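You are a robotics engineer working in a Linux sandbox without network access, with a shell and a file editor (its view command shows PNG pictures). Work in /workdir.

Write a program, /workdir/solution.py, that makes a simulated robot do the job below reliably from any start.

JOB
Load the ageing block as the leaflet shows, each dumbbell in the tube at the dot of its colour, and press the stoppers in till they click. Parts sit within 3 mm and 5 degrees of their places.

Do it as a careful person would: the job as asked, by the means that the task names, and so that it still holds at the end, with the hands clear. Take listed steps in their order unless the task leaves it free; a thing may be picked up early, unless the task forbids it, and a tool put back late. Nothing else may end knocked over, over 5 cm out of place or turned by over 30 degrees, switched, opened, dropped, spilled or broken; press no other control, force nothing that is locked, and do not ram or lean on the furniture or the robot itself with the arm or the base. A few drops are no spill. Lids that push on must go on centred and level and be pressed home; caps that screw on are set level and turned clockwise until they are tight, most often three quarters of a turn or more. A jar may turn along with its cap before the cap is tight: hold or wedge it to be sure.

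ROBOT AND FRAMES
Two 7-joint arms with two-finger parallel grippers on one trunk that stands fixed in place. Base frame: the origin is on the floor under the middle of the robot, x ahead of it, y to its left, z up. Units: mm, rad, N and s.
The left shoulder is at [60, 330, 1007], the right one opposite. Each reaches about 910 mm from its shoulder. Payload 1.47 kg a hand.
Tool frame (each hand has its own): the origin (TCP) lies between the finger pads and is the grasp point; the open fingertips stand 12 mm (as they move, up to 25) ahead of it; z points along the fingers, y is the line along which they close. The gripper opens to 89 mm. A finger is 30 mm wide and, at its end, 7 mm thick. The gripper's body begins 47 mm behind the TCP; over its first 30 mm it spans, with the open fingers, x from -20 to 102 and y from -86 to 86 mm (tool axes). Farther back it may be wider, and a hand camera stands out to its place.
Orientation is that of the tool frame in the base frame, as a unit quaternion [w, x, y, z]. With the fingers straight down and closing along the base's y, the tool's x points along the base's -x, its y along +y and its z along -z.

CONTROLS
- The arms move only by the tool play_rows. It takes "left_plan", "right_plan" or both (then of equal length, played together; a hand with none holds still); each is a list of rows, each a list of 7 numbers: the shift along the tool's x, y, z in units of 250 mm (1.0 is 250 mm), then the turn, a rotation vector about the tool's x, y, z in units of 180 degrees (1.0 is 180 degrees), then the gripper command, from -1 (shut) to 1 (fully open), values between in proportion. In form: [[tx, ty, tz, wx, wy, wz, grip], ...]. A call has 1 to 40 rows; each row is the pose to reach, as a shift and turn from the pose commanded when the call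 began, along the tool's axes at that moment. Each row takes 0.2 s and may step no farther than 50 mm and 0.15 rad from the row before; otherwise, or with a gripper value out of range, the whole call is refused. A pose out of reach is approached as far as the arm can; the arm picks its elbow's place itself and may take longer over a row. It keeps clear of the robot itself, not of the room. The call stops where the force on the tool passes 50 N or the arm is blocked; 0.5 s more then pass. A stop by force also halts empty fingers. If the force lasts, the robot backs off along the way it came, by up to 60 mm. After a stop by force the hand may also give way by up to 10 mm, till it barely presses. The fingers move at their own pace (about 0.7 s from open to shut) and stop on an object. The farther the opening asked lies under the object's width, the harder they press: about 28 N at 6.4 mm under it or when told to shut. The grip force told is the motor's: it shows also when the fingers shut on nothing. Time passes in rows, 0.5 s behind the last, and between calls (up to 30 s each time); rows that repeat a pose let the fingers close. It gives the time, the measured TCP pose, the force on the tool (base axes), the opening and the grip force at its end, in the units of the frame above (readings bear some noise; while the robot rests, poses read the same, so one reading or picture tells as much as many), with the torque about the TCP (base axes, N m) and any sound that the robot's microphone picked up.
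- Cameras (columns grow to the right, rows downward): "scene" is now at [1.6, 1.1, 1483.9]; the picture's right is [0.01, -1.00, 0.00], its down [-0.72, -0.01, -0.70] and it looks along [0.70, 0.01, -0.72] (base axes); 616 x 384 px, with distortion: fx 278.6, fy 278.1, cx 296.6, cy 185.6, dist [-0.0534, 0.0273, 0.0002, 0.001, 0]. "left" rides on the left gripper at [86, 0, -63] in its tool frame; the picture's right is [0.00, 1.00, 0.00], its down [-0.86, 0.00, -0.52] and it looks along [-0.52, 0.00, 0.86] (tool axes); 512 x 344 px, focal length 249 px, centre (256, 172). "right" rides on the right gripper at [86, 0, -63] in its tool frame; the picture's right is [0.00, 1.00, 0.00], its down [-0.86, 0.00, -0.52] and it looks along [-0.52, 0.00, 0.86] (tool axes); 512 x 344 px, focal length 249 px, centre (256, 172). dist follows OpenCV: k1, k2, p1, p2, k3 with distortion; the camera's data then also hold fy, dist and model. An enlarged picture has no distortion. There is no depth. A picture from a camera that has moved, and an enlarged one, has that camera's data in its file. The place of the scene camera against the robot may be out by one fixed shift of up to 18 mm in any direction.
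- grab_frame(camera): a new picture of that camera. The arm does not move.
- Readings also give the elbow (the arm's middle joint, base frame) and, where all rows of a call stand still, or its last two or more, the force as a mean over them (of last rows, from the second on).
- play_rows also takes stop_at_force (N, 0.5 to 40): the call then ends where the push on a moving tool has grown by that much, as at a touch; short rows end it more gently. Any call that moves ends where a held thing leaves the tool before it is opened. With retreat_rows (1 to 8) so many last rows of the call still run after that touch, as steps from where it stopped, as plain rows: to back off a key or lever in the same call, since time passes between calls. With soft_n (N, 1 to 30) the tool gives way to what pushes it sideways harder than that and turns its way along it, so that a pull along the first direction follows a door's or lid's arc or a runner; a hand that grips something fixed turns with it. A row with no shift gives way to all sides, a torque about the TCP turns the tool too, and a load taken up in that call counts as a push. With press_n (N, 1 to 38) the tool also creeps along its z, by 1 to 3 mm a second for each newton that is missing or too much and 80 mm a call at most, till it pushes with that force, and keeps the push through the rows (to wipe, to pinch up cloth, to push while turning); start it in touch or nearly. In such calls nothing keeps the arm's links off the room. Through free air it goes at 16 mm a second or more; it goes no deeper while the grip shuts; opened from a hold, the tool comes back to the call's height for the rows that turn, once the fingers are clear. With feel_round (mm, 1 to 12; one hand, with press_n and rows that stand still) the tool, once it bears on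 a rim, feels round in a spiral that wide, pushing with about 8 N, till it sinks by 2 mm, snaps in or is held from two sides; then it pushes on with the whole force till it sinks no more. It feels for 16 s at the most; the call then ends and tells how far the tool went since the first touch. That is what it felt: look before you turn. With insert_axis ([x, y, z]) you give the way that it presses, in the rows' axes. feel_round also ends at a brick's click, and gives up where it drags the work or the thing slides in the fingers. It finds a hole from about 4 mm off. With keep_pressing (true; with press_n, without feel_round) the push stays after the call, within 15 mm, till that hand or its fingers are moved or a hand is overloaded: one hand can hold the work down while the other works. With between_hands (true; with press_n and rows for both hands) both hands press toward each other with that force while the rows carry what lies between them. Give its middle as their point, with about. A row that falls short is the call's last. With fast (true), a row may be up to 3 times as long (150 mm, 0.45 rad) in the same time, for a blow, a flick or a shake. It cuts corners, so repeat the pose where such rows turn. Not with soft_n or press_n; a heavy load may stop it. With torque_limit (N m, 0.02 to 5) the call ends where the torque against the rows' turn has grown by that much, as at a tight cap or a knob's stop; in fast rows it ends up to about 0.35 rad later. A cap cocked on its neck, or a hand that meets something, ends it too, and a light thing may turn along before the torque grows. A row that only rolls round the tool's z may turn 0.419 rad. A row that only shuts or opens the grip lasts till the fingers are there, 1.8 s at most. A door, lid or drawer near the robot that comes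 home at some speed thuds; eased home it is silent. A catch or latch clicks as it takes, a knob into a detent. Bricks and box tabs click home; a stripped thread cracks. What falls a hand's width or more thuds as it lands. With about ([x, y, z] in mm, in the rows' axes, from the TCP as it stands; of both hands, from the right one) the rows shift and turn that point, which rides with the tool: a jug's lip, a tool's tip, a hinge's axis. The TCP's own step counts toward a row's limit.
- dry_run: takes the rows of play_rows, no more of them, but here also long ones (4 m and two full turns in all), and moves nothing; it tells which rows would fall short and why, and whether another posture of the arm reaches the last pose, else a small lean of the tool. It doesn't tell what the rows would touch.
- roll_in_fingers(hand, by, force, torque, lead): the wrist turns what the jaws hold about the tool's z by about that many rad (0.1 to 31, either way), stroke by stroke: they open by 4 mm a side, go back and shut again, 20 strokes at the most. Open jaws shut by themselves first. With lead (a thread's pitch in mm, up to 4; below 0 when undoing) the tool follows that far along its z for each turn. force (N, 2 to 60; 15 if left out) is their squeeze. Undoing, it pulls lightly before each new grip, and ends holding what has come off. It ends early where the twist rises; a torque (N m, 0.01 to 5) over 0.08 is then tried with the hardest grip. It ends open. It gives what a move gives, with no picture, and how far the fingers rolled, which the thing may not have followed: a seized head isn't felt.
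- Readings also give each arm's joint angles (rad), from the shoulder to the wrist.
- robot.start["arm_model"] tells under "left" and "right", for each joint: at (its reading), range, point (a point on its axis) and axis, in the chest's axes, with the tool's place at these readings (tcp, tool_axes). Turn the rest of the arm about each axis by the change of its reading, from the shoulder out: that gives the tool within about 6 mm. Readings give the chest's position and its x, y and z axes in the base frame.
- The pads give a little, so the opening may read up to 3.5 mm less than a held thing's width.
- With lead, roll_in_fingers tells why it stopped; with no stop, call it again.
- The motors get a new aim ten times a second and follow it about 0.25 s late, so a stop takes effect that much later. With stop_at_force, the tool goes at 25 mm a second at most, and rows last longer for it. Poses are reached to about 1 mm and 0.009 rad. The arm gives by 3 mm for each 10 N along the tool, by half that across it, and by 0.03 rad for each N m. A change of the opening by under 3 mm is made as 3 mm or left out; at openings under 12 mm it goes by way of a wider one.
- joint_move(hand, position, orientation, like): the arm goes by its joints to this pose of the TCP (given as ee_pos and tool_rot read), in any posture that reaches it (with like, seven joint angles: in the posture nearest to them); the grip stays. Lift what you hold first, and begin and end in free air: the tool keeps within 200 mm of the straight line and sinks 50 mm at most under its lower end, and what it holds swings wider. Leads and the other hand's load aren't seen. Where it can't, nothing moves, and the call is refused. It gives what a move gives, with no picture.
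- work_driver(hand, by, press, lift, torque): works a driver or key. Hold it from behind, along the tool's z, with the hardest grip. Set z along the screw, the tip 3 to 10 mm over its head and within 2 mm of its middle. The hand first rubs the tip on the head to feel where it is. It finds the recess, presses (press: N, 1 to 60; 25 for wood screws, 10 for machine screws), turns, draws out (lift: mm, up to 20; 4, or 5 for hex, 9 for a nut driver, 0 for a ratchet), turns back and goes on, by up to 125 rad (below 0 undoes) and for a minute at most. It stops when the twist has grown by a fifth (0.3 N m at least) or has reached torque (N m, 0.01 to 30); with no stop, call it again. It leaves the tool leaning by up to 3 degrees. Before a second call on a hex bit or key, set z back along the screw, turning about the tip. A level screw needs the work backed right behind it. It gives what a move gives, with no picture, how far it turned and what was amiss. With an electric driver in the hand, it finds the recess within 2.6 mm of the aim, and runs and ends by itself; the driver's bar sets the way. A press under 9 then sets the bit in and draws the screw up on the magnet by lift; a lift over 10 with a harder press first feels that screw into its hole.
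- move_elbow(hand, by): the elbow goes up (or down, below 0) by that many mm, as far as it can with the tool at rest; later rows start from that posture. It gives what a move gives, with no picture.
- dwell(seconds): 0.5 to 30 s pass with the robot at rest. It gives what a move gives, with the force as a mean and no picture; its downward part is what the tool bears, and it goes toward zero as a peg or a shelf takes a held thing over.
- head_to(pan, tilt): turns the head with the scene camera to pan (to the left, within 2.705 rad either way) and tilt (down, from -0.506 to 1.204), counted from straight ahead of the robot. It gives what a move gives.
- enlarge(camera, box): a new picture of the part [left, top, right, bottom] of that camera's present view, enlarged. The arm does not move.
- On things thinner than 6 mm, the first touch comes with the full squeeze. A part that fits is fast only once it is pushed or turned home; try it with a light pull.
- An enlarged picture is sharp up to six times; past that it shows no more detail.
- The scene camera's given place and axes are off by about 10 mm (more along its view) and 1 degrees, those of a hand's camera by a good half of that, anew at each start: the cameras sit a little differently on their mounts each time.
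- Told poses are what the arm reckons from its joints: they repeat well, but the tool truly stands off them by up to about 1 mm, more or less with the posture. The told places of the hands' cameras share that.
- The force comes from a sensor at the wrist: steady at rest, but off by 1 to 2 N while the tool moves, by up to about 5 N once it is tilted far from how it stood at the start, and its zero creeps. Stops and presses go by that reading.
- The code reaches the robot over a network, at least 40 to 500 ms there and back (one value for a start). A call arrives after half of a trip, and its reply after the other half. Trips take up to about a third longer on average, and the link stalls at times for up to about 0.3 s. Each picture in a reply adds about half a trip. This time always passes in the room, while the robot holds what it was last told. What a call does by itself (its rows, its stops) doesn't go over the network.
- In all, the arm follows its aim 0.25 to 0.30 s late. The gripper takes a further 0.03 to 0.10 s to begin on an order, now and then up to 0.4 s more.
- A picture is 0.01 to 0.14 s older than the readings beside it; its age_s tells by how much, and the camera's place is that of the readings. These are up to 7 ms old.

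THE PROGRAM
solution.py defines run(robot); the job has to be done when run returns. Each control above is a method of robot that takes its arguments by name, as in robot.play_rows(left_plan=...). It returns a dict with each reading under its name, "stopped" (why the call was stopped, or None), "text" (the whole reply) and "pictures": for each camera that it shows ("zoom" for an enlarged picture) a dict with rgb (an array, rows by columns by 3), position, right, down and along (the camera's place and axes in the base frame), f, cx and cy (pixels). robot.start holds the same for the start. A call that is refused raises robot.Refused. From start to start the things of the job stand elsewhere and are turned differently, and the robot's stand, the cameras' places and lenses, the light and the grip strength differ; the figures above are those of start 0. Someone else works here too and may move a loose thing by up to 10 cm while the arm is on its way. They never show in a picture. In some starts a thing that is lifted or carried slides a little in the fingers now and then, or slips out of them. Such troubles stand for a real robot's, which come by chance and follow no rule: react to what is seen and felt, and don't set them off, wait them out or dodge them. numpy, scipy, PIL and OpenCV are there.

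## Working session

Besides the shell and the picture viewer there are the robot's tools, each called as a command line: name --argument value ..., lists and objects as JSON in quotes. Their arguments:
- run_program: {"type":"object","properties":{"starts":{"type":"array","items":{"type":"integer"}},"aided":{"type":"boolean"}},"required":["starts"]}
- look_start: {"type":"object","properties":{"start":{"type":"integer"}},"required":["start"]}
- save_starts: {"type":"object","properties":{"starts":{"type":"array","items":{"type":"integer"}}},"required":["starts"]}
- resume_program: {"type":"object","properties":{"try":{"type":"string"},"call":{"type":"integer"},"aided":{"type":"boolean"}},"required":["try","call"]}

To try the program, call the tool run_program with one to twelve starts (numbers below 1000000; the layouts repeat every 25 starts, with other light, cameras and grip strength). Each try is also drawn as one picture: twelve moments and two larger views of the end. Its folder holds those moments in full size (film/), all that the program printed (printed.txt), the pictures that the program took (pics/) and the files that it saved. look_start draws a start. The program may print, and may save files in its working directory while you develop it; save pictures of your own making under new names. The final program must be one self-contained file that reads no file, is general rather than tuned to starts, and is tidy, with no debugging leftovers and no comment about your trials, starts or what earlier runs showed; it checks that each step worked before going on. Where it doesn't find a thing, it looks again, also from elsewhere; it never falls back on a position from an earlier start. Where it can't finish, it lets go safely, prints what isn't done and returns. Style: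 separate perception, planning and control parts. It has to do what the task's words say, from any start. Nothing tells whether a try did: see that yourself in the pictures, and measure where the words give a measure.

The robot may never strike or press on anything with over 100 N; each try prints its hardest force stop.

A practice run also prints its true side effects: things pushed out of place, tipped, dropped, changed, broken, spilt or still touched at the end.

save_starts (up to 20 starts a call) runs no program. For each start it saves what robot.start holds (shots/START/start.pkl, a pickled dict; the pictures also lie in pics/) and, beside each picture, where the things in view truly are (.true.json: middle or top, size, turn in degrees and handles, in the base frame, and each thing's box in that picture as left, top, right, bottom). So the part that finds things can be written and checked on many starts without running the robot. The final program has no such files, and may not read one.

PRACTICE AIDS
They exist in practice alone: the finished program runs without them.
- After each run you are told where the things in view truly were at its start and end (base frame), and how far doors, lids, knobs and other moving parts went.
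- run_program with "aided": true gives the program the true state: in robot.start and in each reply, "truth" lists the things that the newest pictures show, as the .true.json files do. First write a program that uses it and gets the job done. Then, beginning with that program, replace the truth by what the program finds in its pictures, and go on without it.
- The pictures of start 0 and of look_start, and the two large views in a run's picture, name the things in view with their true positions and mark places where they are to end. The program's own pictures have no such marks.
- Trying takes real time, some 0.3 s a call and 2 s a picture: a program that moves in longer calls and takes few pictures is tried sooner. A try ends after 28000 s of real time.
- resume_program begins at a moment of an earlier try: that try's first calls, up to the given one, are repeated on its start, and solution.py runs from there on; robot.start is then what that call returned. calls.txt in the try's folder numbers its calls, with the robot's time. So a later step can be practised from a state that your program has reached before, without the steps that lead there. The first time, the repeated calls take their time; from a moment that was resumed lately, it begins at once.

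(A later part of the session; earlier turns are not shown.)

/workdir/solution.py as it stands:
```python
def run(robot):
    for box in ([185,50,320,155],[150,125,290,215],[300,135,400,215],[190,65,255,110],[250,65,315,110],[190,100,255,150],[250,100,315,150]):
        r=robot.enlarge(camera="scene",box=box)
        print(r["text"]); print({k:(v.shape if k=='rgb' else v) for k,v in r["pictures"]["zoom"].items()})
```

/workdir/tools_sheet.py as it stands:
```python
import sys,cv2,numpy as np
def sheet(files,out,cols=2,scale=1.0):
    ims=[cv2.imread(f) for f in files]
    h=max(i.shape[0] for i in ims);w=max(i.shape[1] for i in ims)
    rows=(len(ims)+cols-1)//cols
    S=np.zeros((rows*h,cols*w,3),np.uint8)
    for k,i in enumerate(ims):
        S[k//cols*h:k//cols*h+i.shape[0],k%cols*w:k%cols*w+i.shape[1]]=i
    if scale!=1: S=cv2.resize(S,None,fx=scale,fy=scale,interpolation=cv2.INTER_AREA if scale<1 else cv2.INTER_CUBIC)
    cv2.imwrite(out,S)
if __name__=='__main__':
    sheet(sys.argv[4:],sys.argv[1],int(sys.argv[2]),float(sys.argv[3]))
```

View /workdir/pics/s.png

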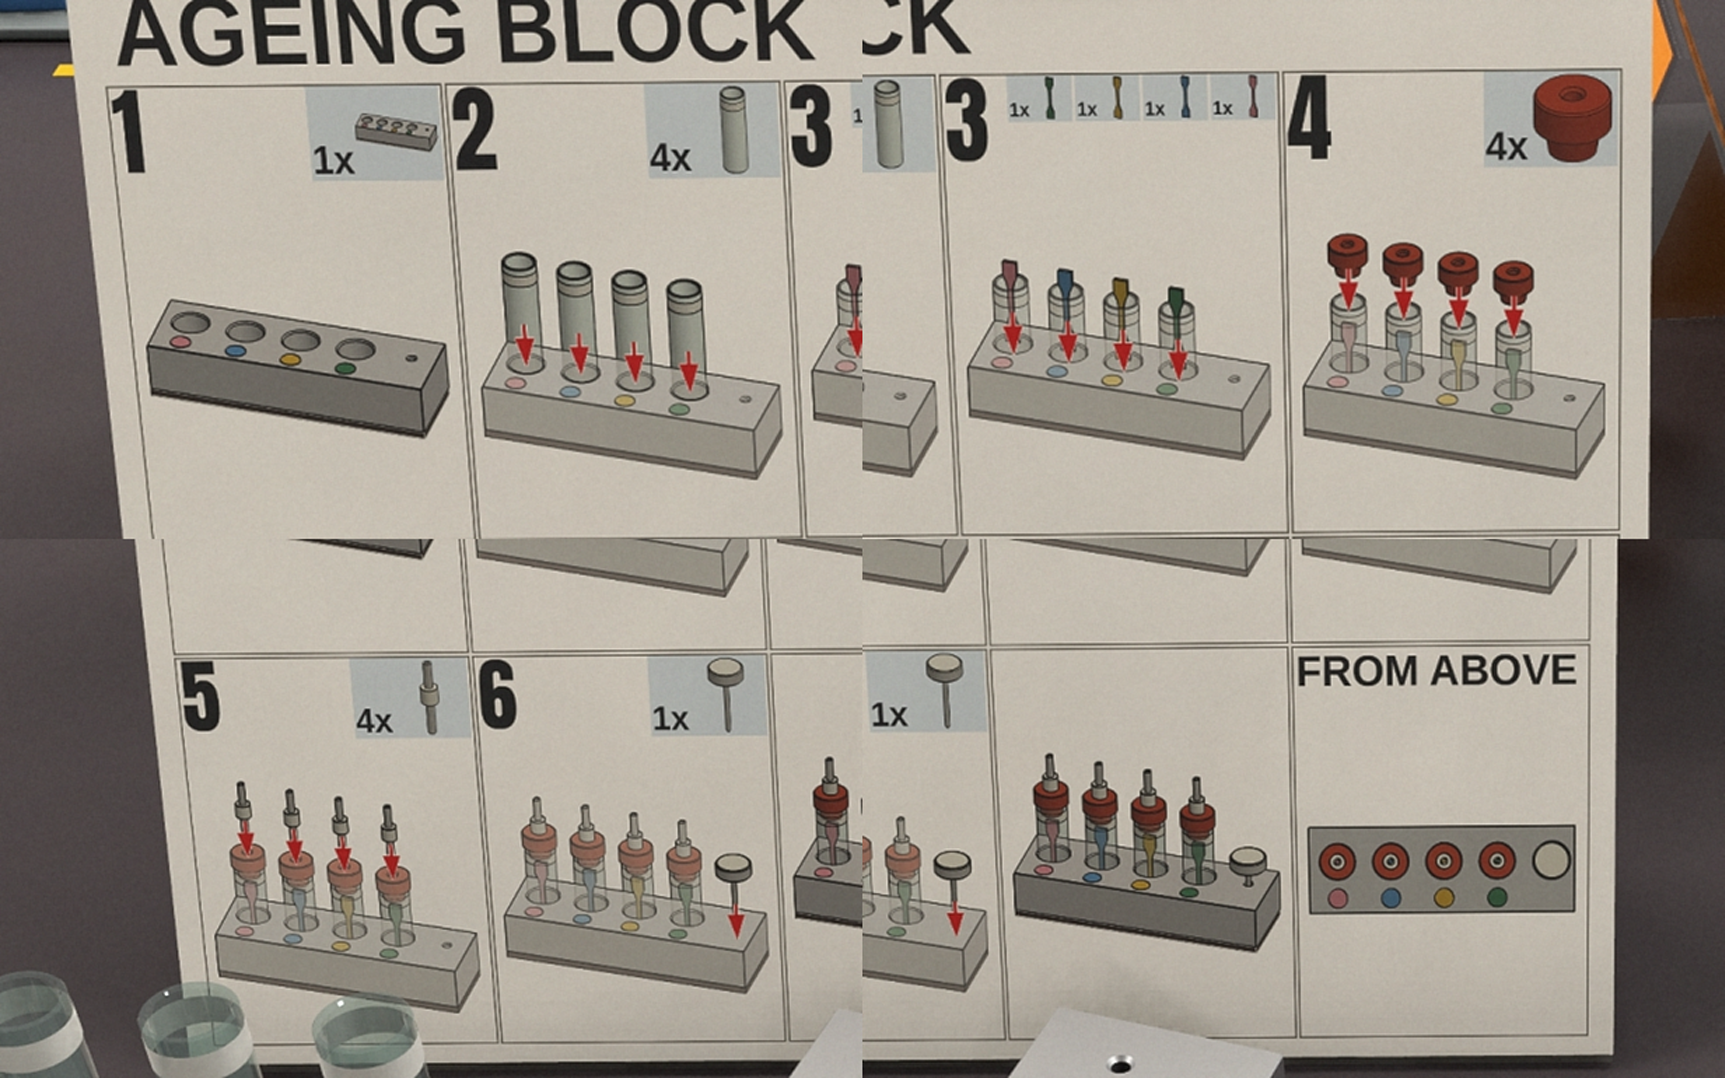

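View /workdir/pics/s2.png

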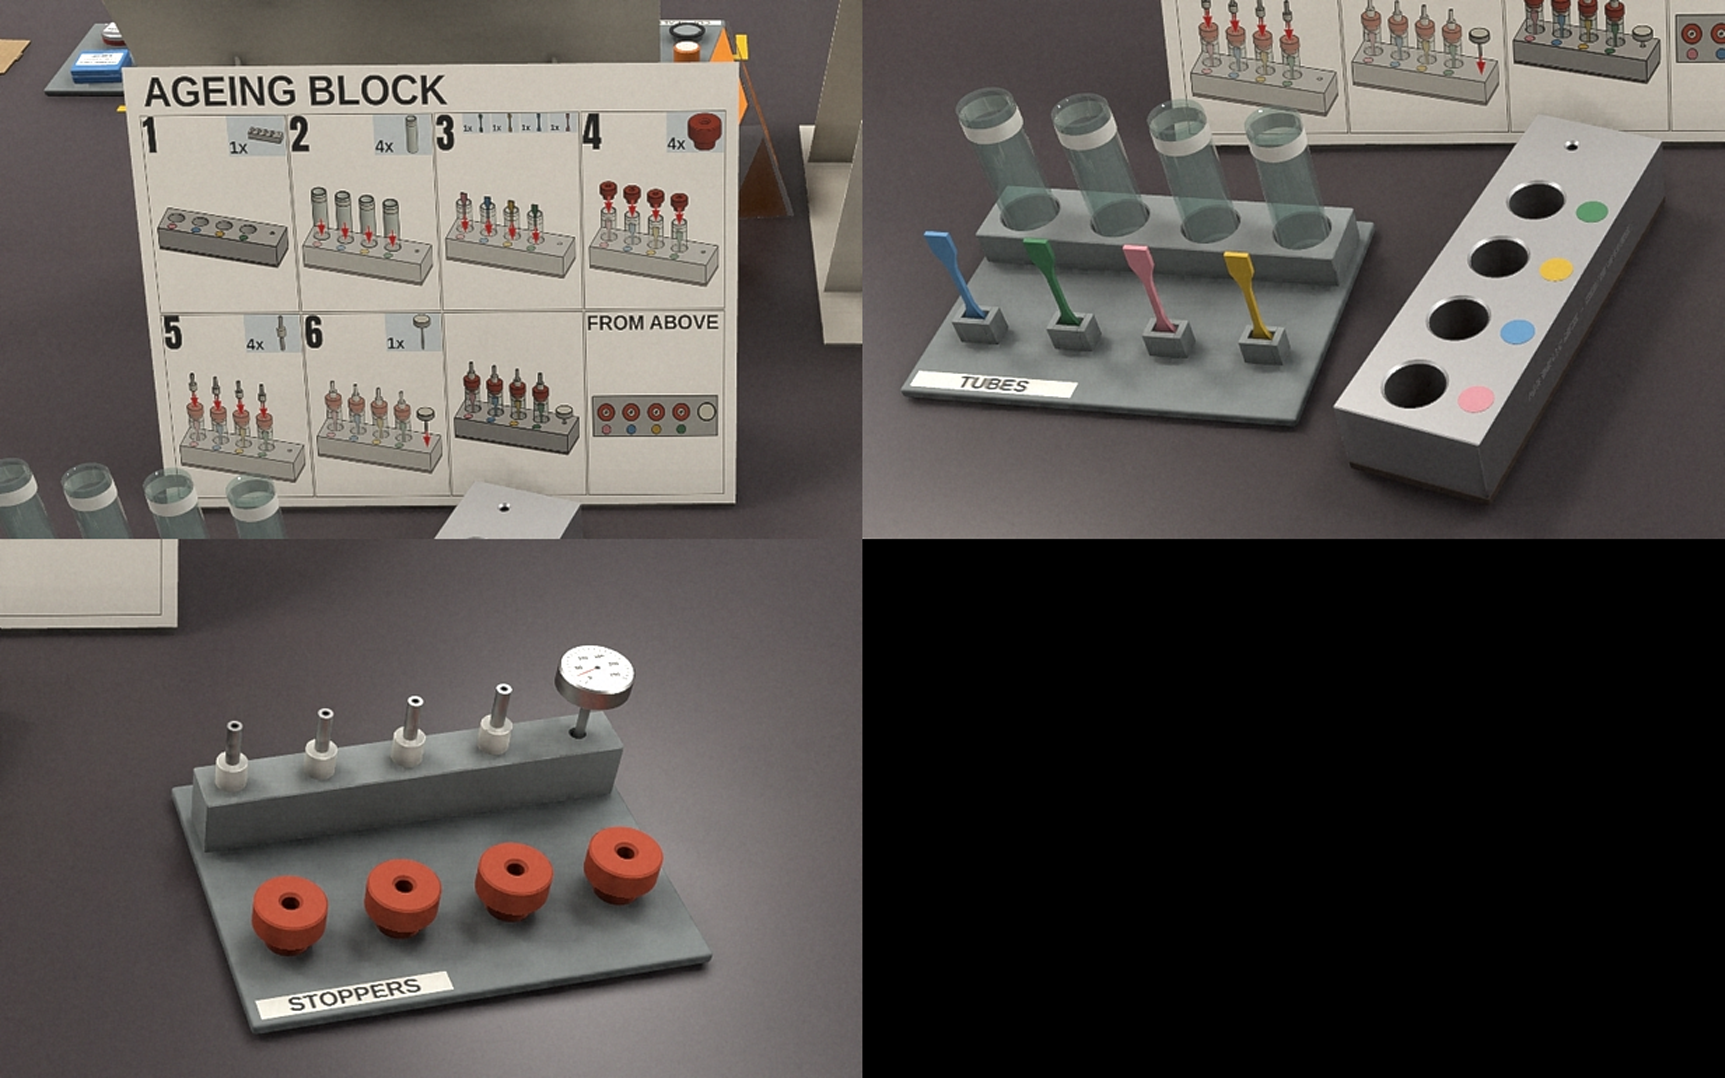

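View /workdir/runs/003_start0/film.png

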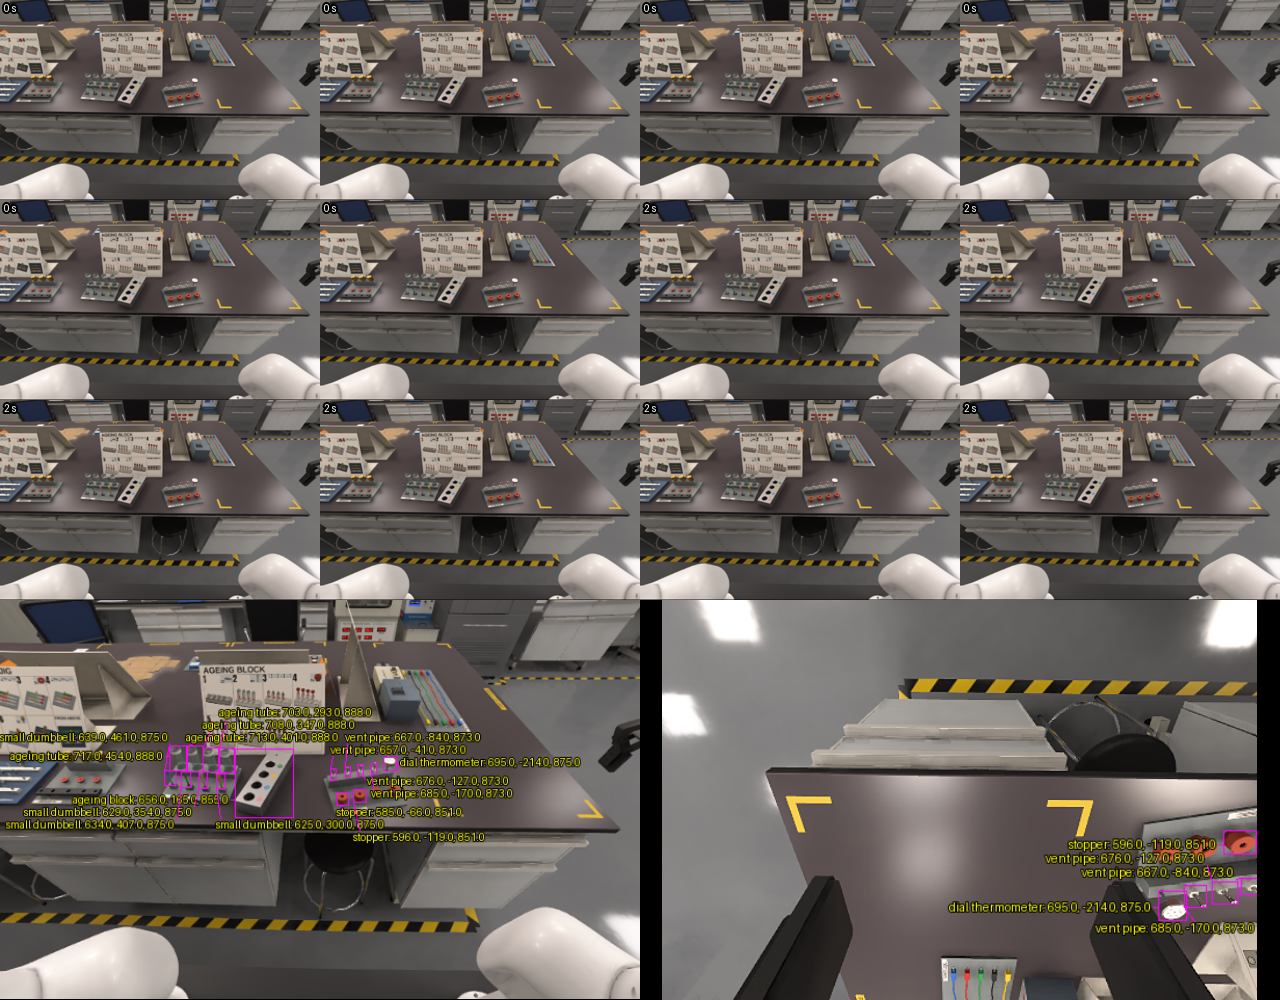

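```bash
cd /workdir; python3 -c "
import pickle,json,glob
for s in range(12):
    st=pickle.load(open(f'shots/{s}/start.pkl','rb'))
    print('==',s,st['left_ee_pos'],st['left_tool_rot'],st['right_ee_pos'],st['right_tool_rot'],st['chest position'],st.get('head pan, tilt'))
    print('  ',st['left_joint angles'],st['right_joint angles'])
    print('  ',{c:(p['position'].tolist(),p['f'],p['rgb'].shape, p.get('dist')) for c,p in st['pictures'].items()})
    T={}
    for f in glob.glob(f'shots/{s}/pics/*.true.json'):
        for t in json.load(open(f))['things']:
            T[(t['name'],tuple(t['centre']))]=t
    for n in sorted(set(k[0] for k in T)):
        print('   ',n,[(list(map(int,k[1])),int(t['yaw']),t['tilt']) for k,t in sorted(T.items(),key=lambda a:a[0][1][1]) if k[0]==n])
"
```

```text
== 0 [301.6, 649.3, 1114.7] [0.0, -0.002, 1.0, -0.001] [395.4, -548.7, 1159.6] [-0.001, -0.001, 1.0, -0.001] [-0.0, 0.1, 1006.8] [0.01, 0.803]
   [-0.476, -0.272, -0.374, 1.878, -0.098, 1.52, 2.313] [-0.883, -0.225, 0.255, 1.714, 0.054, 1.646, 2.512]
   {'scene': ([1.6, 1.1, 1483.9], 278.6, (384, 616, 3), array([-0.0534,  0.0273,  0.0002,  0.001 ,  0.    ])), 'right': ([308.2, -549.0, 1223.6], 248.7, (344, 512, 3), None), 'left': ([214.7, 649.0, 1177.8], 248.7, (344, 512, 3), None)}
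    ageing block [([656, 165, 855], -18, 0)]
    ageing tube [([703, 293, 888], -95, 0), ([708, 347, 888], -95, 0), ([713, 401, 888], -95, 0), ([717, 454, 888], -95, 0)]
    dial thermometer [([695, -214, 875], -78, 2)]
    small dumbbell [([625, 300, 875], -95, 0), ([629, 354, 875], -95, 0), ([634, 407, 875], -95, 0), ([639, 461, 875], -95, 0)]
    stopper [([596, -119, 851], -78, 0), ([585, -66, 851], -78, 0)]
    vent pipe [([685, -170, 873], -78, 0), ([676, -127, 873], -78, 0), ([667, -84, 873], -78, 0), ([657, -41, 873], -78, 0)]
== 1 [302.1, 649.2, 1181.3] [0.0, 0.0, 1.0, 0.0] [376.1, -110.4, 1198.5] [0.0, 0.001, 1.0, 0.0] [0.1, 0.1, 1007.2] [0.206, 0.768]
   [-0.75, -0.194, -0.145, 1.625, -0.028, 1.709, 2.246] [0.86, -0.225, -0.206, 1.6, -0.045, 1.763, -2.489]
   {'scene': ([1.7, 21.7, 1487.5], 317.6, (384, 616, 3), array([-0.0534,  0.0273,  0.0002,  0.001 ,  0.    ])), 'right': ([289.6, -111.4, 1262.4], 248.7, (344, 512, 3), None), 'left': ([215.1, 649.0, 1244.3], 248.7, (344, 512, 3), None)}
    ageing block [([658, 159, 855], 161, 0)]
    ageing tube [([650, 321, 888], -90, 0), ([650, 375, 888], -90, 0), ([650, 429, 888], -90, 0), ([651, 483, 888], -90, 0)]
    dial thermometer [([740, -233, 875], -70, 2)]
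    small dumbbell [([571, 321, 875], -90, 0), ([571, 375, 875], -90, 0), ([571, 429, 875], -90, 0), ([572, 483, 875], -90, 0)]
    stopper [([630, -152, 851], -70, 0), ([612, -101, 851], -70, 0)]
    vent pipe [([725, -191, 873], -70, 0), ([710, -149, 873], -70, 0), ([695, -108, 873], -70, 0), ([680, -67, 873], -70, 0)]
== 2 [361.4, 150.4, 1195.6] [0.0, 0.0, 1.0, 0.0] [456.9, -660.1, 1099.7] [0.0, 0.0, 1.0, 0.0] [0.0, 0.0, 1007.1] [0.087, 0.812]
   [1.08, -0.37, -0.387, 1.709, -0.14, 1.775, -2.454] [-0.672, 0.143, -0.024, 1.489, 0.003, 1.51, 2.445]
   {'scene': ([0.5, 9.0, 1482.9], 317.5, (384, 616, 3), array([-0.0534,  0.0273,  0.0002,  0.001 ,  0.    ])), 'right': ([370.5, -659.2, 1163.4], 248.7, (344, 512, 3), None), 'left': ([275.5, 150.8, 1258.5], 248.7, (344, 512, 3), None)}
    ageing block [([600, 51, 855], -28, 0)]
    ageing tube [([678, 254, 888], -83, 0), ([671, 308, 888], -83, 0), ([665, 362, 888], -83, 0), ([659, 415, 888], -83, 0)]
    dial thermometer [([697, -299, 875], -92, 2)]
    small dumbbell [([599, 245, 875], -83, 0), ([593, 299, 875], -83, 0), ([587, 353, 875], -83, 0), ([581, 406, 875], -83, 0)]
    stopper [([624, -182, 851], -92, 0), ([626, -128, 851], -92, 0)]
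    vent pipe [([698, -254, 873], -92, 0), ([700, -210, 873], -92, 0), ([701, -166, 873], -92, 0), ([702, -122, 873], -92, 0)]
== 3 [402.8, 227.9, 1155.7] [-0.001, 0.0, 1.0, 0.0] [356.3, -161.8, 1120.1] [0.0, 0.0, 1.0, 0.0] [0.1, 0.1, 1006.9] None
   [1.477, -0.609, -0.768, 1.831, -0.415, 1.759, -2.417] [1.194, -0.524, -0.48, 2.023, -0.232, 1.592, -2.375]
   {'scene': ([-188.3, 470.4, 2295.3], 214.7, (384, 616, 3), array([-0.0534,  0.0273,  0.0002,  0.001 ,  0.    ])), 'right': ([270.5, -160.4, 1184.2], 248.7, (344, 512, 3), None), 'left': ([317.1, 228.6, 1218.8], 248.7, (344, 512, 3), None)}
    ageing block [([661, 46, 855], 158, 0)]
    ageing tube [([682, 251, 888], -95, 0), ([687, 305, 888], -95, 0), ([692, 359, 888], -95, 0), ([697, 413, 888], -95, 0)]
    dial thermometer [([745, -271, 875], -87, 2)]
    small dumbbell [([603, 259, 875], -95, 0), ([608, 312, 875], -95, 0), ([613, 366, 875], -95, 0), ([618, 420, 875], -95, 0)]
    stopper [([663, -161, 851], -87, 0), ([660, -107, 851], -87, 0)]
    vent pipe [([743, -226, 873], -87, 0), ([740, -182, 873], -87, 0), ([738, -138, 873], -87, 0), ([736, -94, 873], -87, 0)]
== 4 [472.2, 640.9, 1162.1] [0.001, 0.0, 1.0, 0.0] [323.6, -631.7, 1138.3] [0.0, 0.0, 1.0, 0.0] [-0.1, 0.1, 1006.8] [-0.093, 0.661]
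   [-0.428, 0.216, -0.271, 1.216, 0.058, 1.716, 2.457] [-0.752, -0.236, -0.084, 1.796, -0.019, 1.581, 2.307]
   {'scene': ([10.1, -10.4, 1499.1], 331.0, (384, 616, 3), array([-0.0534,  0.0273,  0.0002,  0.001 ,  0.    ])), 'right': ([236.2, -631.4, 1202.3], 248.7, (344, 512, 3), None), 'left': ([385.4, 641.3, 1224.9], 248.7, (344, 512, 3), None)}
    ageing block [([664, -54, 855], -58, 0)]
    ageing tube [([692, 175, 888], -108, 0), ([710, 226, 888], -108, 0), ([727, 277, 888], -108, 0), ([744, 328, 888], -108, 0)]
    dial thermometer [([690, -426, 875], -75, 2)]
    small dumbbell [([618, 199, 875], -108, 0), ([635, 251, 875], -108, 0), ([652, 302, 875], -108, 0), ([669, 353, 875], -108, 0)]
    stopper [([588, -335, 851], -75, 0), ([574, -283, 851], -75, 0)]
    vent pipe [([679, -383, 873], -75, 0), ([668, -340, 873], -75, 0), ([657, -298, 873], -75, 0), ([645, -255, 873], -75, 0)]
== 5 [340.6, 616.1, 1093.0] [0.0, 0.0, 1.0, 0.0] [453.1, -664.7, 1070.1] [0.0, 0.0, 1.0, 0.0] [0.0, -0.0, 1007.0] None
   [-0.595, -0.265, -0.169, 1.951, -0.044, 1.45, 2.388] [-0.442, 0.136, -0.288, 1.588, 0.038, 1.424, 2.409]
   {'scene': ([-1218.0, 1795.6, 1794.3], 497.6, (384, 616, 3), array([-0.0534,  0.0273,  0.0002,  0.001 ,  0.    ])), 'right': ([366.3, -663.6, 1134.2], 248.7, (344, 512, 3), None), 'left': ([254.2, 616.6, 1155.6], 248.7, (344, 512, 3), None)}
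    ageing block [([677, 44, 855], -85, 0)]
    ageing tube [([661, 274, 888], -85, 0), ([656, 328, 888], -85, 0), ([651, 382, 888], -85, 0), ([647, 435, 888], -85, 0)]
    dial thermometer [([753, -307, 875], -65, 2)]
    guide bar [([604, 735, 851], -90, 0)]
    small dumbbell [([583, 267, 875], -85, 0), ([578, 321, 875], -85, 0)]
    spacer disc [([664, 680, 847], -90, 0), ([664, 735, 847], -90, 0)]
    stopper [([682, -334, 851], -65, 0), ([659, -285, 851], -65, 0), ([636, -236, 851], -65, 0), ([613, -187, 851], -65, 0)]
    vent pipe [([734, -266, 873], -65, 0)]
== 6 [341.5, 614.6, 1115.7] [0.0, 0.0, 1.0, 0.0] [451.3, -666.2, 1070.5] [0.0, 0.0, 1.0, 0.0] [-0.1, 0.1, 1007.0] [0.211, 0.709]
   [-0.632, -0.253, -0.133, 1.876, -0.033, 1.517, 2.382] [-0.466, 0.134, -0.267, 1.588, 0.035, 1.424, 2.407]
   {'scene': ([5.3, 23.0, 1493.9], 261.3, (384, 616, 3), array([-0.0534,  0.0273,  0.0002,  0.001 ,  0.    ])), 'right': ([364.4, -666.6, 1134.4], 248.7, (344, 512, 3), None), 'left': ([254.9, 614.6, 1178.9], 248.7, (344, 512, 3), None)}
    ageing block [([650, 25, 855], -160, 0)]
    ageing tube [([690, 260, 888], -86, 0), ([686, 314, 888], -86, 0), ([682, 368, 888], -86, 0), ([679, 422, 888], -86, 0)]
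    dial thermometer [([657, -320, 875], -110, 2)]
    small dumbbell [([611, 255, 875], -86, 0), ([607, 308, 875], -86, 0), ([604, 362, 875], -86, 0), ([600, 416, 875], -86, 0)]
    stopper [([624, -187, 851], -110, 0), ([643, -136, 851], -110, 0)]
    vent pipe [([672, -278, 873], -110, 0), ([687, -237, 873], -110, 0), ([702, -195, 873], -110, 0), ([717, -154, 873], -110, 0)]
== 7 [317.2, 636.7, 1140.4] [0.0, 0.0, 1.0, -0.001] [384.0, -565.0, 1134.4] [0.001, 0.001, 1.0, 0.002] [-0.1, 0.1, 1006.8] None
   [-0.611, -0.241, -0.22, 1.787, -0.051, 1.59, 2.316] [-0.728, -0.239, 0.082, 1.81, 0.023, 1.571, 2.496]
   {'scene': ([-136.4, 760.1, 2276.5], 252.6, (384, 616, 3), array([-0.0534,  0.0273,  0.0002,  0.001 ,  0.    ])), 'right': ([299.0, -566.1, 1198.5], 248.7, (344, 512, 3), None), 'left': ([231.7, 636.3, 1203.1], 248.7, (344, 512, 3), None)}
    ageing block [([627, 96, 855], -105, 0)]
    ageing tube [([753, 343, 888], -78, 0), ([742, 396, 888], -78, 0), ([732, 449, 888], -78, 0), ([721, 502, 888], -78, 0)]
    dial thermometer [([647, -298, 875], -97, 2)]
    small dumbbell [([654, 433, 875], -78, 0), ([643, 486, 875], -78, 0)]
    stopper [([572, -284, 851], -97, 0), ([578, -230, 851], -97, 0), ([584, -176, 851], -97, 0), ([590, -123, 851], -97, 0)]
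    vent pipe [([652, -254, 873], -97, 0), ([657, -210, 873], -97, 0), ([662, -166, 873], -97, 0), ([667, -123, 873], -97, 0)]
== 8 [292.5, 656.5, 1168.8] [0.0, 0.0, 1.0, 0.0] [375.2, -111.7, 1194.7] [-0.001, 0.0, 1.0, 0.0] [-0.0, -0.0, 1007.1] [0.161, 0.778]
   [-0.656, -0.213, -0.246, 1.676, -0.052, 1.672, 2.238] [0.89, -0.236, -0.229, 1.618, -0.052, 1.754, -2.484]
   {'scene': ([1.8, 16.8, 1486.3], 293.1, (384, 616, 3), array([-0.0534,  0.0273,  0.0002,  0.001 ,  0.    ])), 'right': ([288.3, -112.5, 1259.0], 248.7, (344, 512, 3), None), 'left': ([205.8, 656.2, 1231.8], 248.7, (344, 512, 3), None)}
    ageing block [([668, 140, 855], 126, 0)]
    ageing tube [([700, 379, 888], -78, 0), ([688, 431, 888], -78, 0), ([677, 484, 888], -78, 0), ([665, 537, 888], -78, 0)]
    dial thermometer [([663, -229, 875], -111, 2)]
    small dumbbell [([623, 362, 875], -78, 0), ([611, 414, 875], -78, 0), ([600, 467, 875], -78, 0), ([588, 520, 875], -78, 0)]
    stopper [([633, -95, 851], -111, 0), ([653, -44, 851], -111, 0)]
    vent pipe [([679, -187, 873], -111, 0), ([695, -146, 873], -111, 0), ([711, -105, 873], -111, 0), ([727, -63, 873], -111, 0)]
== 9 [433.6, 254.3, 1110.8] [0.001, -0.001, 1.0, 0.0] [400.1, -541.8, 1150.4] [0.0, 0.001, 1.0, 0.003] [-0.1, -0.0, 1006.9] [0.344, 0.764]
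   [1.892, -1.009, -0.908, 1.876, -0.789, 1.913, -2.175] [-1.1, -0.251, 0.445, 1.745, 0.112, 1.627, 2.484]
   {'scene': ([-2.0, 35.7, 1487.9], 294.8, (384, 616, 3), array([-0.0534,  0.0273,  0.0002,  0.001 ,  0.    ])), 'right': ([314.3, -540.7, 1214.2], 248.7, (344, 512, 3), None), 'left': ([347.8, 254.6, 1173.5], 248.7, (344, 512, 3), None)}
    ageing block [([644, 140, 855], -90, 0)]
    ageing tube [([704, 367, 888], -71, 0), ([687, 418, 888], -71, 0), ([669, 469, 888], -71, 0), ([652, 520, 888], -71, 0)]
    dial thermometer [([659, -222, 875], -102, 2)]
    small dumbbell [([630, 341, 875], -71, 0), ([612, 392, 875], -71, 0), ([594, 443, 875], -71, 0), ([577, 494, 875], -71, 0)]
    stopper [([608, -95, 851], -102, 0), ([619, -42, 851], -102, 0)]
    vent pipe [([668, -178, 873], -102, 0), ([677, -135, 873], -102, 0), ([686, -92, 873], -102, 0), ([695, -49, 873], -102, 0)]
== 10 [370.7, 127.0, 1171.4] [0.001, -0.001, 1.0, -0.001] [346.0, -610.8, 1154.2] [0.0, 0.0, 1.0, 0.001] [0.1, -0.0, 1006.9] [-0.044, 0.775]
   [0.895, -0.312, -0.244, 1.758, -0.075, 1.686, -2.487] [-0.48, -0.229, -0.248, 1.733, -0.056, 1.63, 2.417]
   {'scene': ([3.3, -4.6, 1486.7], 244.9, (384, 616, 3), array([-0.0534,  0.0273,  0.0002,  0.001 ,  0.    ])), 'right': ([259.4, -612.3, 1218.5], 248.7, (344, 512, 3), None), 'left': ([284.1, 126.2, 1234.2], 248.7, (344, 512, 3), None)}
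    ageing block [([653, -4, 855], -81, 0)]
    ageing tube [([656, 216, 888], -86, 0), ([652, 270, 888], -86, 0), ([648, 324, 888], -86, 0), ([644, 378, 888], -86, 0)]
    dial thermometer [([710, -370, 875], -101, 2)]
    small dumbbell [([577, 211, 875], -86, 0), ([573, 264, 875], -86, 0), ([569, 318, 875], -86, 0), ([565, 372, 875], -86, 0)]
    stopper [([658, -243, 851], -101, 0), ([668, -190, 851], -101, 0)]
    vent pipe [([719, -326, 873], -101, 0), ([727, -282, 873], -101, 0), ([736, -239, 873], -101, 0), ([745, -196, 873], -101, 0)]
== 11 [315.4, 638.5, 1095.9] [0.001, -0.001, 1.0, -0.001] [385.9, -562.5, 1127.3] [0.0, -0.001, 1.0, 0.0] [0.1, 0.1, 1007.1] [0.075, 0.763]
   [-0.866, -0.26, -0.012, 1.941, -0.002, 1.461, 2.265] [-0.822, -0.248, 0.169, 1.836, 0.042, 1.548, 2.482]
   {'scene': ([4.0, 8.1, 1488.0], 249.6, (384, 616, 3), array([-0.0534,  0.0273,  0.0002,  0.001 ,  0.    ])), 'right': ([299.5, -561.6, 1191.2], 248.7, (344, 512, 3), None), 'left': ([229.2, 639.0, 1158.8], 248.7, (344, 512, 3), None)}
    ageing block [([666, 151, 855], -161, 0)]
    ageing tube [([740, 316, 888], -90, 0), ([740, 370, 888], -90, 0), ([739, 424, 888], -90, 0), ([739, 478, 888], -90, 0)]
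    dial thermometer [([709, -310, 875], -97, 2)]
    small dumbbell [([661, 315, 875], -90, 0), ([661, 369, 875], -90, 0), ([660, 423, 875], -90, 0), ([660, 477, 875], -90, 0)]
    stopper [([649, -187, 851], -97, 0), ([656, -133, 851], -97, 0)]
    vent pipe [([715, -265, 873], -97, 0), ([721, -222, 873], -97, 0), ([727, -178, 873], -97, 0), ([732, -134, 873], -97, 0)]
```

```bash
mkdir -p /workdir/dev; cd /workdir; cat > dev/base0.py <<'E'
import time
import numpy as np
from scipy.spatial.transform import Rotation as Rot
def quat(R):
    q=Rot.from_matrix(R).as_quat(); return [q[3],q[0],q[1],q[2]]
def mat(q): return Rot.from_quat([q[1],q[2],q[3],q[0]]).as_matrix()
def tool_rot(yaw,tilt):
    yaw,tilt=np.radians(yaw),np.radians(tilt)
    h=np.array([np.cos(yaw),np.sin(yaw),0]);ez=np.array([0,0,1.])
    z=np.sin(tilt)*h-np.cos(tilt)*ez; x=np.cos(tilt)*h+np.sin(tilt)*ez
    return np.column_stack([x,np.cross(z,x),z])
class Arm:
    def __init__(s,robot,side):
        s.r=robot;s.side=side;s.last=robot.start;s.grip=1.0
    @property
    def p(s): return np.array(s.last[s.side+'_ee_pos'],float)
    @property
    def R(s): return mat(s.last[s.side+'_tool_rot'])
    def go(s,p,R=None,grip=None,step=40,hold=1,**kw):
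        R=s.R if R is None else R
        if grip is not None: s.grip=grip
        d=s.R.T@(np.array(p,float)-s.p); w=Rot.from_matrix(s.R.T@R).as_rotvec()
        n=int(max(1,np.ceil(np.linalg.norm(d)/step),np.ceil(np.linalg.norm(w)/0.14)))
        rows=[[*(d*k/n/250),*(w*k/n/np.pi),s.grip] for k in list(range(1,n+1))+[n]*hold]
        t=time.time()
        s.last=s.r.play_rows(**{s.side+'_plan':[[float(v) for v in r] for r in rows]},**kw)
        print('GO',s.side,np.round(p,1),'->',s.p,'rot err',np.round(Rot.from_matrix(s.R@R.T).as_rotvec(),4),s.last['stopped'],list(s.last['pictures']),'t',s.last['clock'],round(time.time()-t,2),s.last[s.side+'_joint angles'],'F',s.last[s.side+'_contact_force'],s.last[s.side+'_opening'])
        return s.last
    def jm(s,p,R,like=None):
        kw={} if like is None else dict(like=like)
        s.last=s.r.joint_move(hand=s.side,position=[float(v) for v in p],orientation=[float(v) for v in quat(R)],**kw)
        print('JM',s.last['text'])
E
cat dev/base0.py > solution.py; cat >> solution.py <<'E'
def run(robot):
    L=Arm(robot,'left');Rr=Arm(robot,'right')
    L.jm([450,380,1150],tool_rot(0,31),[0,0,0,1.2,0,0.7,0])
    Rr.jm([450,-250,1150],tool_rot(0,31),[0,0,0,1.2,0,0.7,0])
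    r=L.go([600,300,1200],tool_rot(0,31)); print(r['text'])
    Rr.go([600,-100,1200],tool_rot(20,31))
    L.go([640,375,1010],tool_rot(0,31))
    robot.enlarge(camera='left',box=[128,86,384,258])
    L.go([667,347,990],tool_rot(0,31))
    robot.enlarge(camera='left',box=[192,129,320,215])
    L.go([600,354,980],tool_rot(0,31))
    robot.enlarge(camera='left',box=[192,129,320,215])
    L.go([615,165,1000],tool_rot(-18,31))
    robot.enlarge(camera='left',box=[128,86,384,258])
    L.go([450,380,1150],tool_rot(0,31))
    Rr.go([600,-130,980],tool_rot(12,31))
    robot.enlarge(camera='right',box=[128,86,384,258])
    print(robot.dry_run(right_plan=[[0,-1,0,0,0,0,1],[0,-2,0,0,0,0,1]])['text'])
E
```

```text
(no output)
```

run_program --starts '[0]'

```text
start 0: the program ran to its end; ended at 26 s after 16 calls; force stops 0; side effects: none; picture: runs/004_start0/film.png
truly, at the start (base frame, mm): ageing block middle [656.0, 165.0, 855.0], turned -18.0 degrees; ageing tube middle [717.0, 454.0, 888.0], turned -95.0 degrees; small dumbbell middle [629.0, 354.0, 875.0], turned -95.0 degrees; vent pipe middle [657.0, -41.0, 873.0], turned -78.0 degrees; ageing tube middle [713.0, 401.0, 888.0], turned -95.0 degrees; small dumbbell middle [639.0, 461.0, 875.0], turned -95.0 degrees; vent pipe middle [667.0, -84.0, 873.0], turned -78.0 degrees; ageing tube middle [708.0, 347.0, 888.0], turned -95.0 degrees; small dumbbell middle [625.0, 300.0, 875.0], turned -95.0 degrees; vent pipe middle [676.0, -127.0, 873.0], turned -78.0 degrees; ageing tube middle [703.0, 293.0, 888.0], turned -95.0 degrees; small dumbbell middle [634.0, 407.0, 875.0], turned -95.0 degrees; vent pipe middle [685.0, -170.0, 873.0], turned -78.0 degrees; dial thermometer middle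 [695.0, -214.0, 875.0], turned -78.0 degrees; stopper middle [585.0, -66.0, 851.0], turned -78.0 degrees; stopper middle [596.0, -119.0, 851.0], turned -78.0 degrees
truly, at the end (base frame, mm): ageing block middle [656.0, 165.0, 855.0], turned -18.0 degrees; ageing tube middle [717.0, 454.0, 888.0], turned -95.0 degrees; small dumbbell middle [629.0, 354.0, 875.0], turned -95.0 degrees; vent pipe middle [657.0, -41.0, 873.0], turned -78.0 degrees; ageing tube middle [713.0, 401.0, 888.0], turned -95.0 degrees; small dumbbell middle [639.0, 461.0, 875.0], turned -95.0 degrees; vent pipe middle [667.0, -84.0, 873.0], turned -78.0 degrees; ageing tube middle [708.0, 347.0, 888.0], turned -95.0 degrees; small dumbbell middle [625.0, 300.0, 875.0], turned -95.0 degrees; vent pipe middle [676.0, -127.0, 873.0], turned -78.0 degrees; ageing tube middle [703.0, 293.0, 888.0], turned -95.0 degrees; small dumbbell middle [634.0, 407.0, 875.0], turned -95.0 degrees; vent pipe middle [685.0, -170.0, 873.0], turned -78.0 degrees; dial thermometer middle [695.0, -214.0, 875.0], turned -78.0 degrees; stopper middle [585.0, -66.0, 851.0], turned -78.0 degrees; stopper middle [596.0, -119.0, 851.0], turned -78.0 degrees

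GO left [ 600  300 1200] -> [ 599.6  299.1 1199.7] rot err [-0.0019  0.0007 -0.0005] None [] t 10.3 1.11 [-1.319, -0.461, 1.066, 1.735, 0.555, 1.117, -0.302] F [0.9, -1.7, -0.5] 88.8
clock: 10.3
left_ee_pos: [599.6, 299.1, 1199.7]
left_tool_rot: [0.001, 0.964, 0.0, 0.267]
left_contact_force: [0.9, -1.7, -0.5]
left_torque: [0.23, 0.08, 0.13]
left_opening: 88.8
left_finger_force: 0.1
left_joint angles: [-1.319, -0.461, 1.066, 1.735, 0.555, 1.117, -0.302]
left_elbow: [78.1, 214.0, 1281.0]
right_ee_pos: [449.8, -249.8, 1149.7]
right_tool_rot: [0.0, 0.964, -0.001, 0.267]
right_contact_force: [-0.4, -1.1, 0.0]
right_torque: [0.14, -0.06, 0.08]
right_opening: 88.8
right_finger_force: 0.0
right_joint angles: [-0.895, -0.997, 0.665, 2.248, 0.759, 1.244, -0.401]
right_elbow: [-53.9, -135.1, 1200.9]
left joints allow a turn about the tool's z of: [2.967, -3.665]
chest position: [-0.0, 0.1, 1006.8]
chest axes: [[1.0, -0.0001, 0.0], [0.0001, 1.0, 0.0], [0.0, 0.0, 1.0]]
head pan, tilt: [0.01, 0.803]
GO right [ 600 -100 1200] -> [ 599.8 -100.6 1200.6] rot err [-0.0008 -0.0018  0.001 ] None [] t 12.6 0.78 [-1.37, -0.525, 1.354, 1.553, 0.696, 1.18, -0.354] F [-0.6, -1.4, 0.1] 88.8
GO left [ 640  375 1010] -> [ 639.4  375.4 1009.6] rot err [-0.0017  0.0007 -0.0088] None [] t 14.7 0.71 [-1.796, -0.208, 1.663, 2.089, 0.504, 0.536, -0.452] F [0.6, -1.9, -0.8] 88.8
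GO left [667 347 990] -> [668.  347.6 990.8] rot err [0.0082 0.0007 0.0002] None [] t 16.3 0.52 [-2.03, -0.342, 1.927, 2.005, 0.635, 0.534, -0.468] F [0.5, -1.7, -0.8] 88.8
GO left [600 354 980] -> [599.3 353.9 979.1] rot err [-0.0027  0.0007  0.0096] None [] t 17.9 0.52 [-1.342, -0.241, 1.283, 2.285, 0.569, 0.433, -0.454] F [1.0, -1.7, -1.2] 88.8
GO left [ 615  165 1000] -> [ 614.2  164.6 1000.9] rot err [ 0.0011  0.0018 -0.0044] None [] t 20.2 0.76 [-1.407, -0.239, 1.649, 2.115, 0.511, 0.508, -0.394] F [0.6, -2.0, -0.8] 88.8
GO left [ 450  380 1150] -> [ 449.8  380.2 1148.7] rot err [-0.0025  0.0007  0.0014] None [] t 23.0 0.92 [-0.867, -0.789, 0.442, 2.288, 0.607, 1.133, -0.6] F [0.7, -2.0, -0.6] 88.8
GO right [ 600 -130  980] -> [ 600.  -129.8  979.5] rot err [ 0.0014 -0.0005  0.0031] None [] t 25.1 0.71 [-1.344, -0.63, 1.576, 2.101, 0.974, 0.646, -0.49] F [-0.5, -1.2, 0.1] 88.8
right hand would fall short: row 2 (row 2: the arm would meet the other arm; short by 73.0 mm and 0.0 rad; no clear posture reaches the last pose from here; it does with the tool turned by [0.384, -0.297, 0.192] rad about the base axes)
```

```bash
cd /workdir; d=$(ls -d runs/* | tail -1); cat $d/calls.txt; ls $d/pics/*.png
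```

```text
1 4.2 s joint_move
2 8.4 s joint_move
3 10.3 s play_rows
4 12.6 s play_rows
5 14.7 s play_rows
6 14.9 s enlarge
7 16.3 s play_rows
8 16.5 s enlarge
9 17.9 s play_rows
10 18.1 s enlarge
11 20.2 s play_rows
12 20.4 s enlarge
13 23.0 s play_rows
14 25.1 s play_rows
15 25.5 s enlarge
16 25.8 s dry_run
runs/004_start0/pics/000_left.png
runs/004_start0/pics/000_right.png
runs/004_start0/pics/000_scene.png
runs/004_start0/pics/008_zoom.png
runs/004_start0/pics/010_zoom.png
runs/004_start0/pics/012_zoom.png
runs/004_start0/pics/015_zoom.png
runs/004_start0/pics/018_zoom.png
```

```bash
cd /workdir; d=$(ls -d runs/* | tail -1); python3 tools_sheet.py pics/s.png 2 1.6 $d/pics/*zoom.png; cat $d/pics/010_zoom.json
```

```text
{"position": [708.5, 347.1, 1089.2], "right": [0.0025, -1.0, -0.0062], "down": [-1.0, -0.0025, 0.0026], "along": [-0.0026, 0.0062, -1.0], "f": 994.8, "cx": 256.0, "cy": 172.0, "age_s": 0.042}
```

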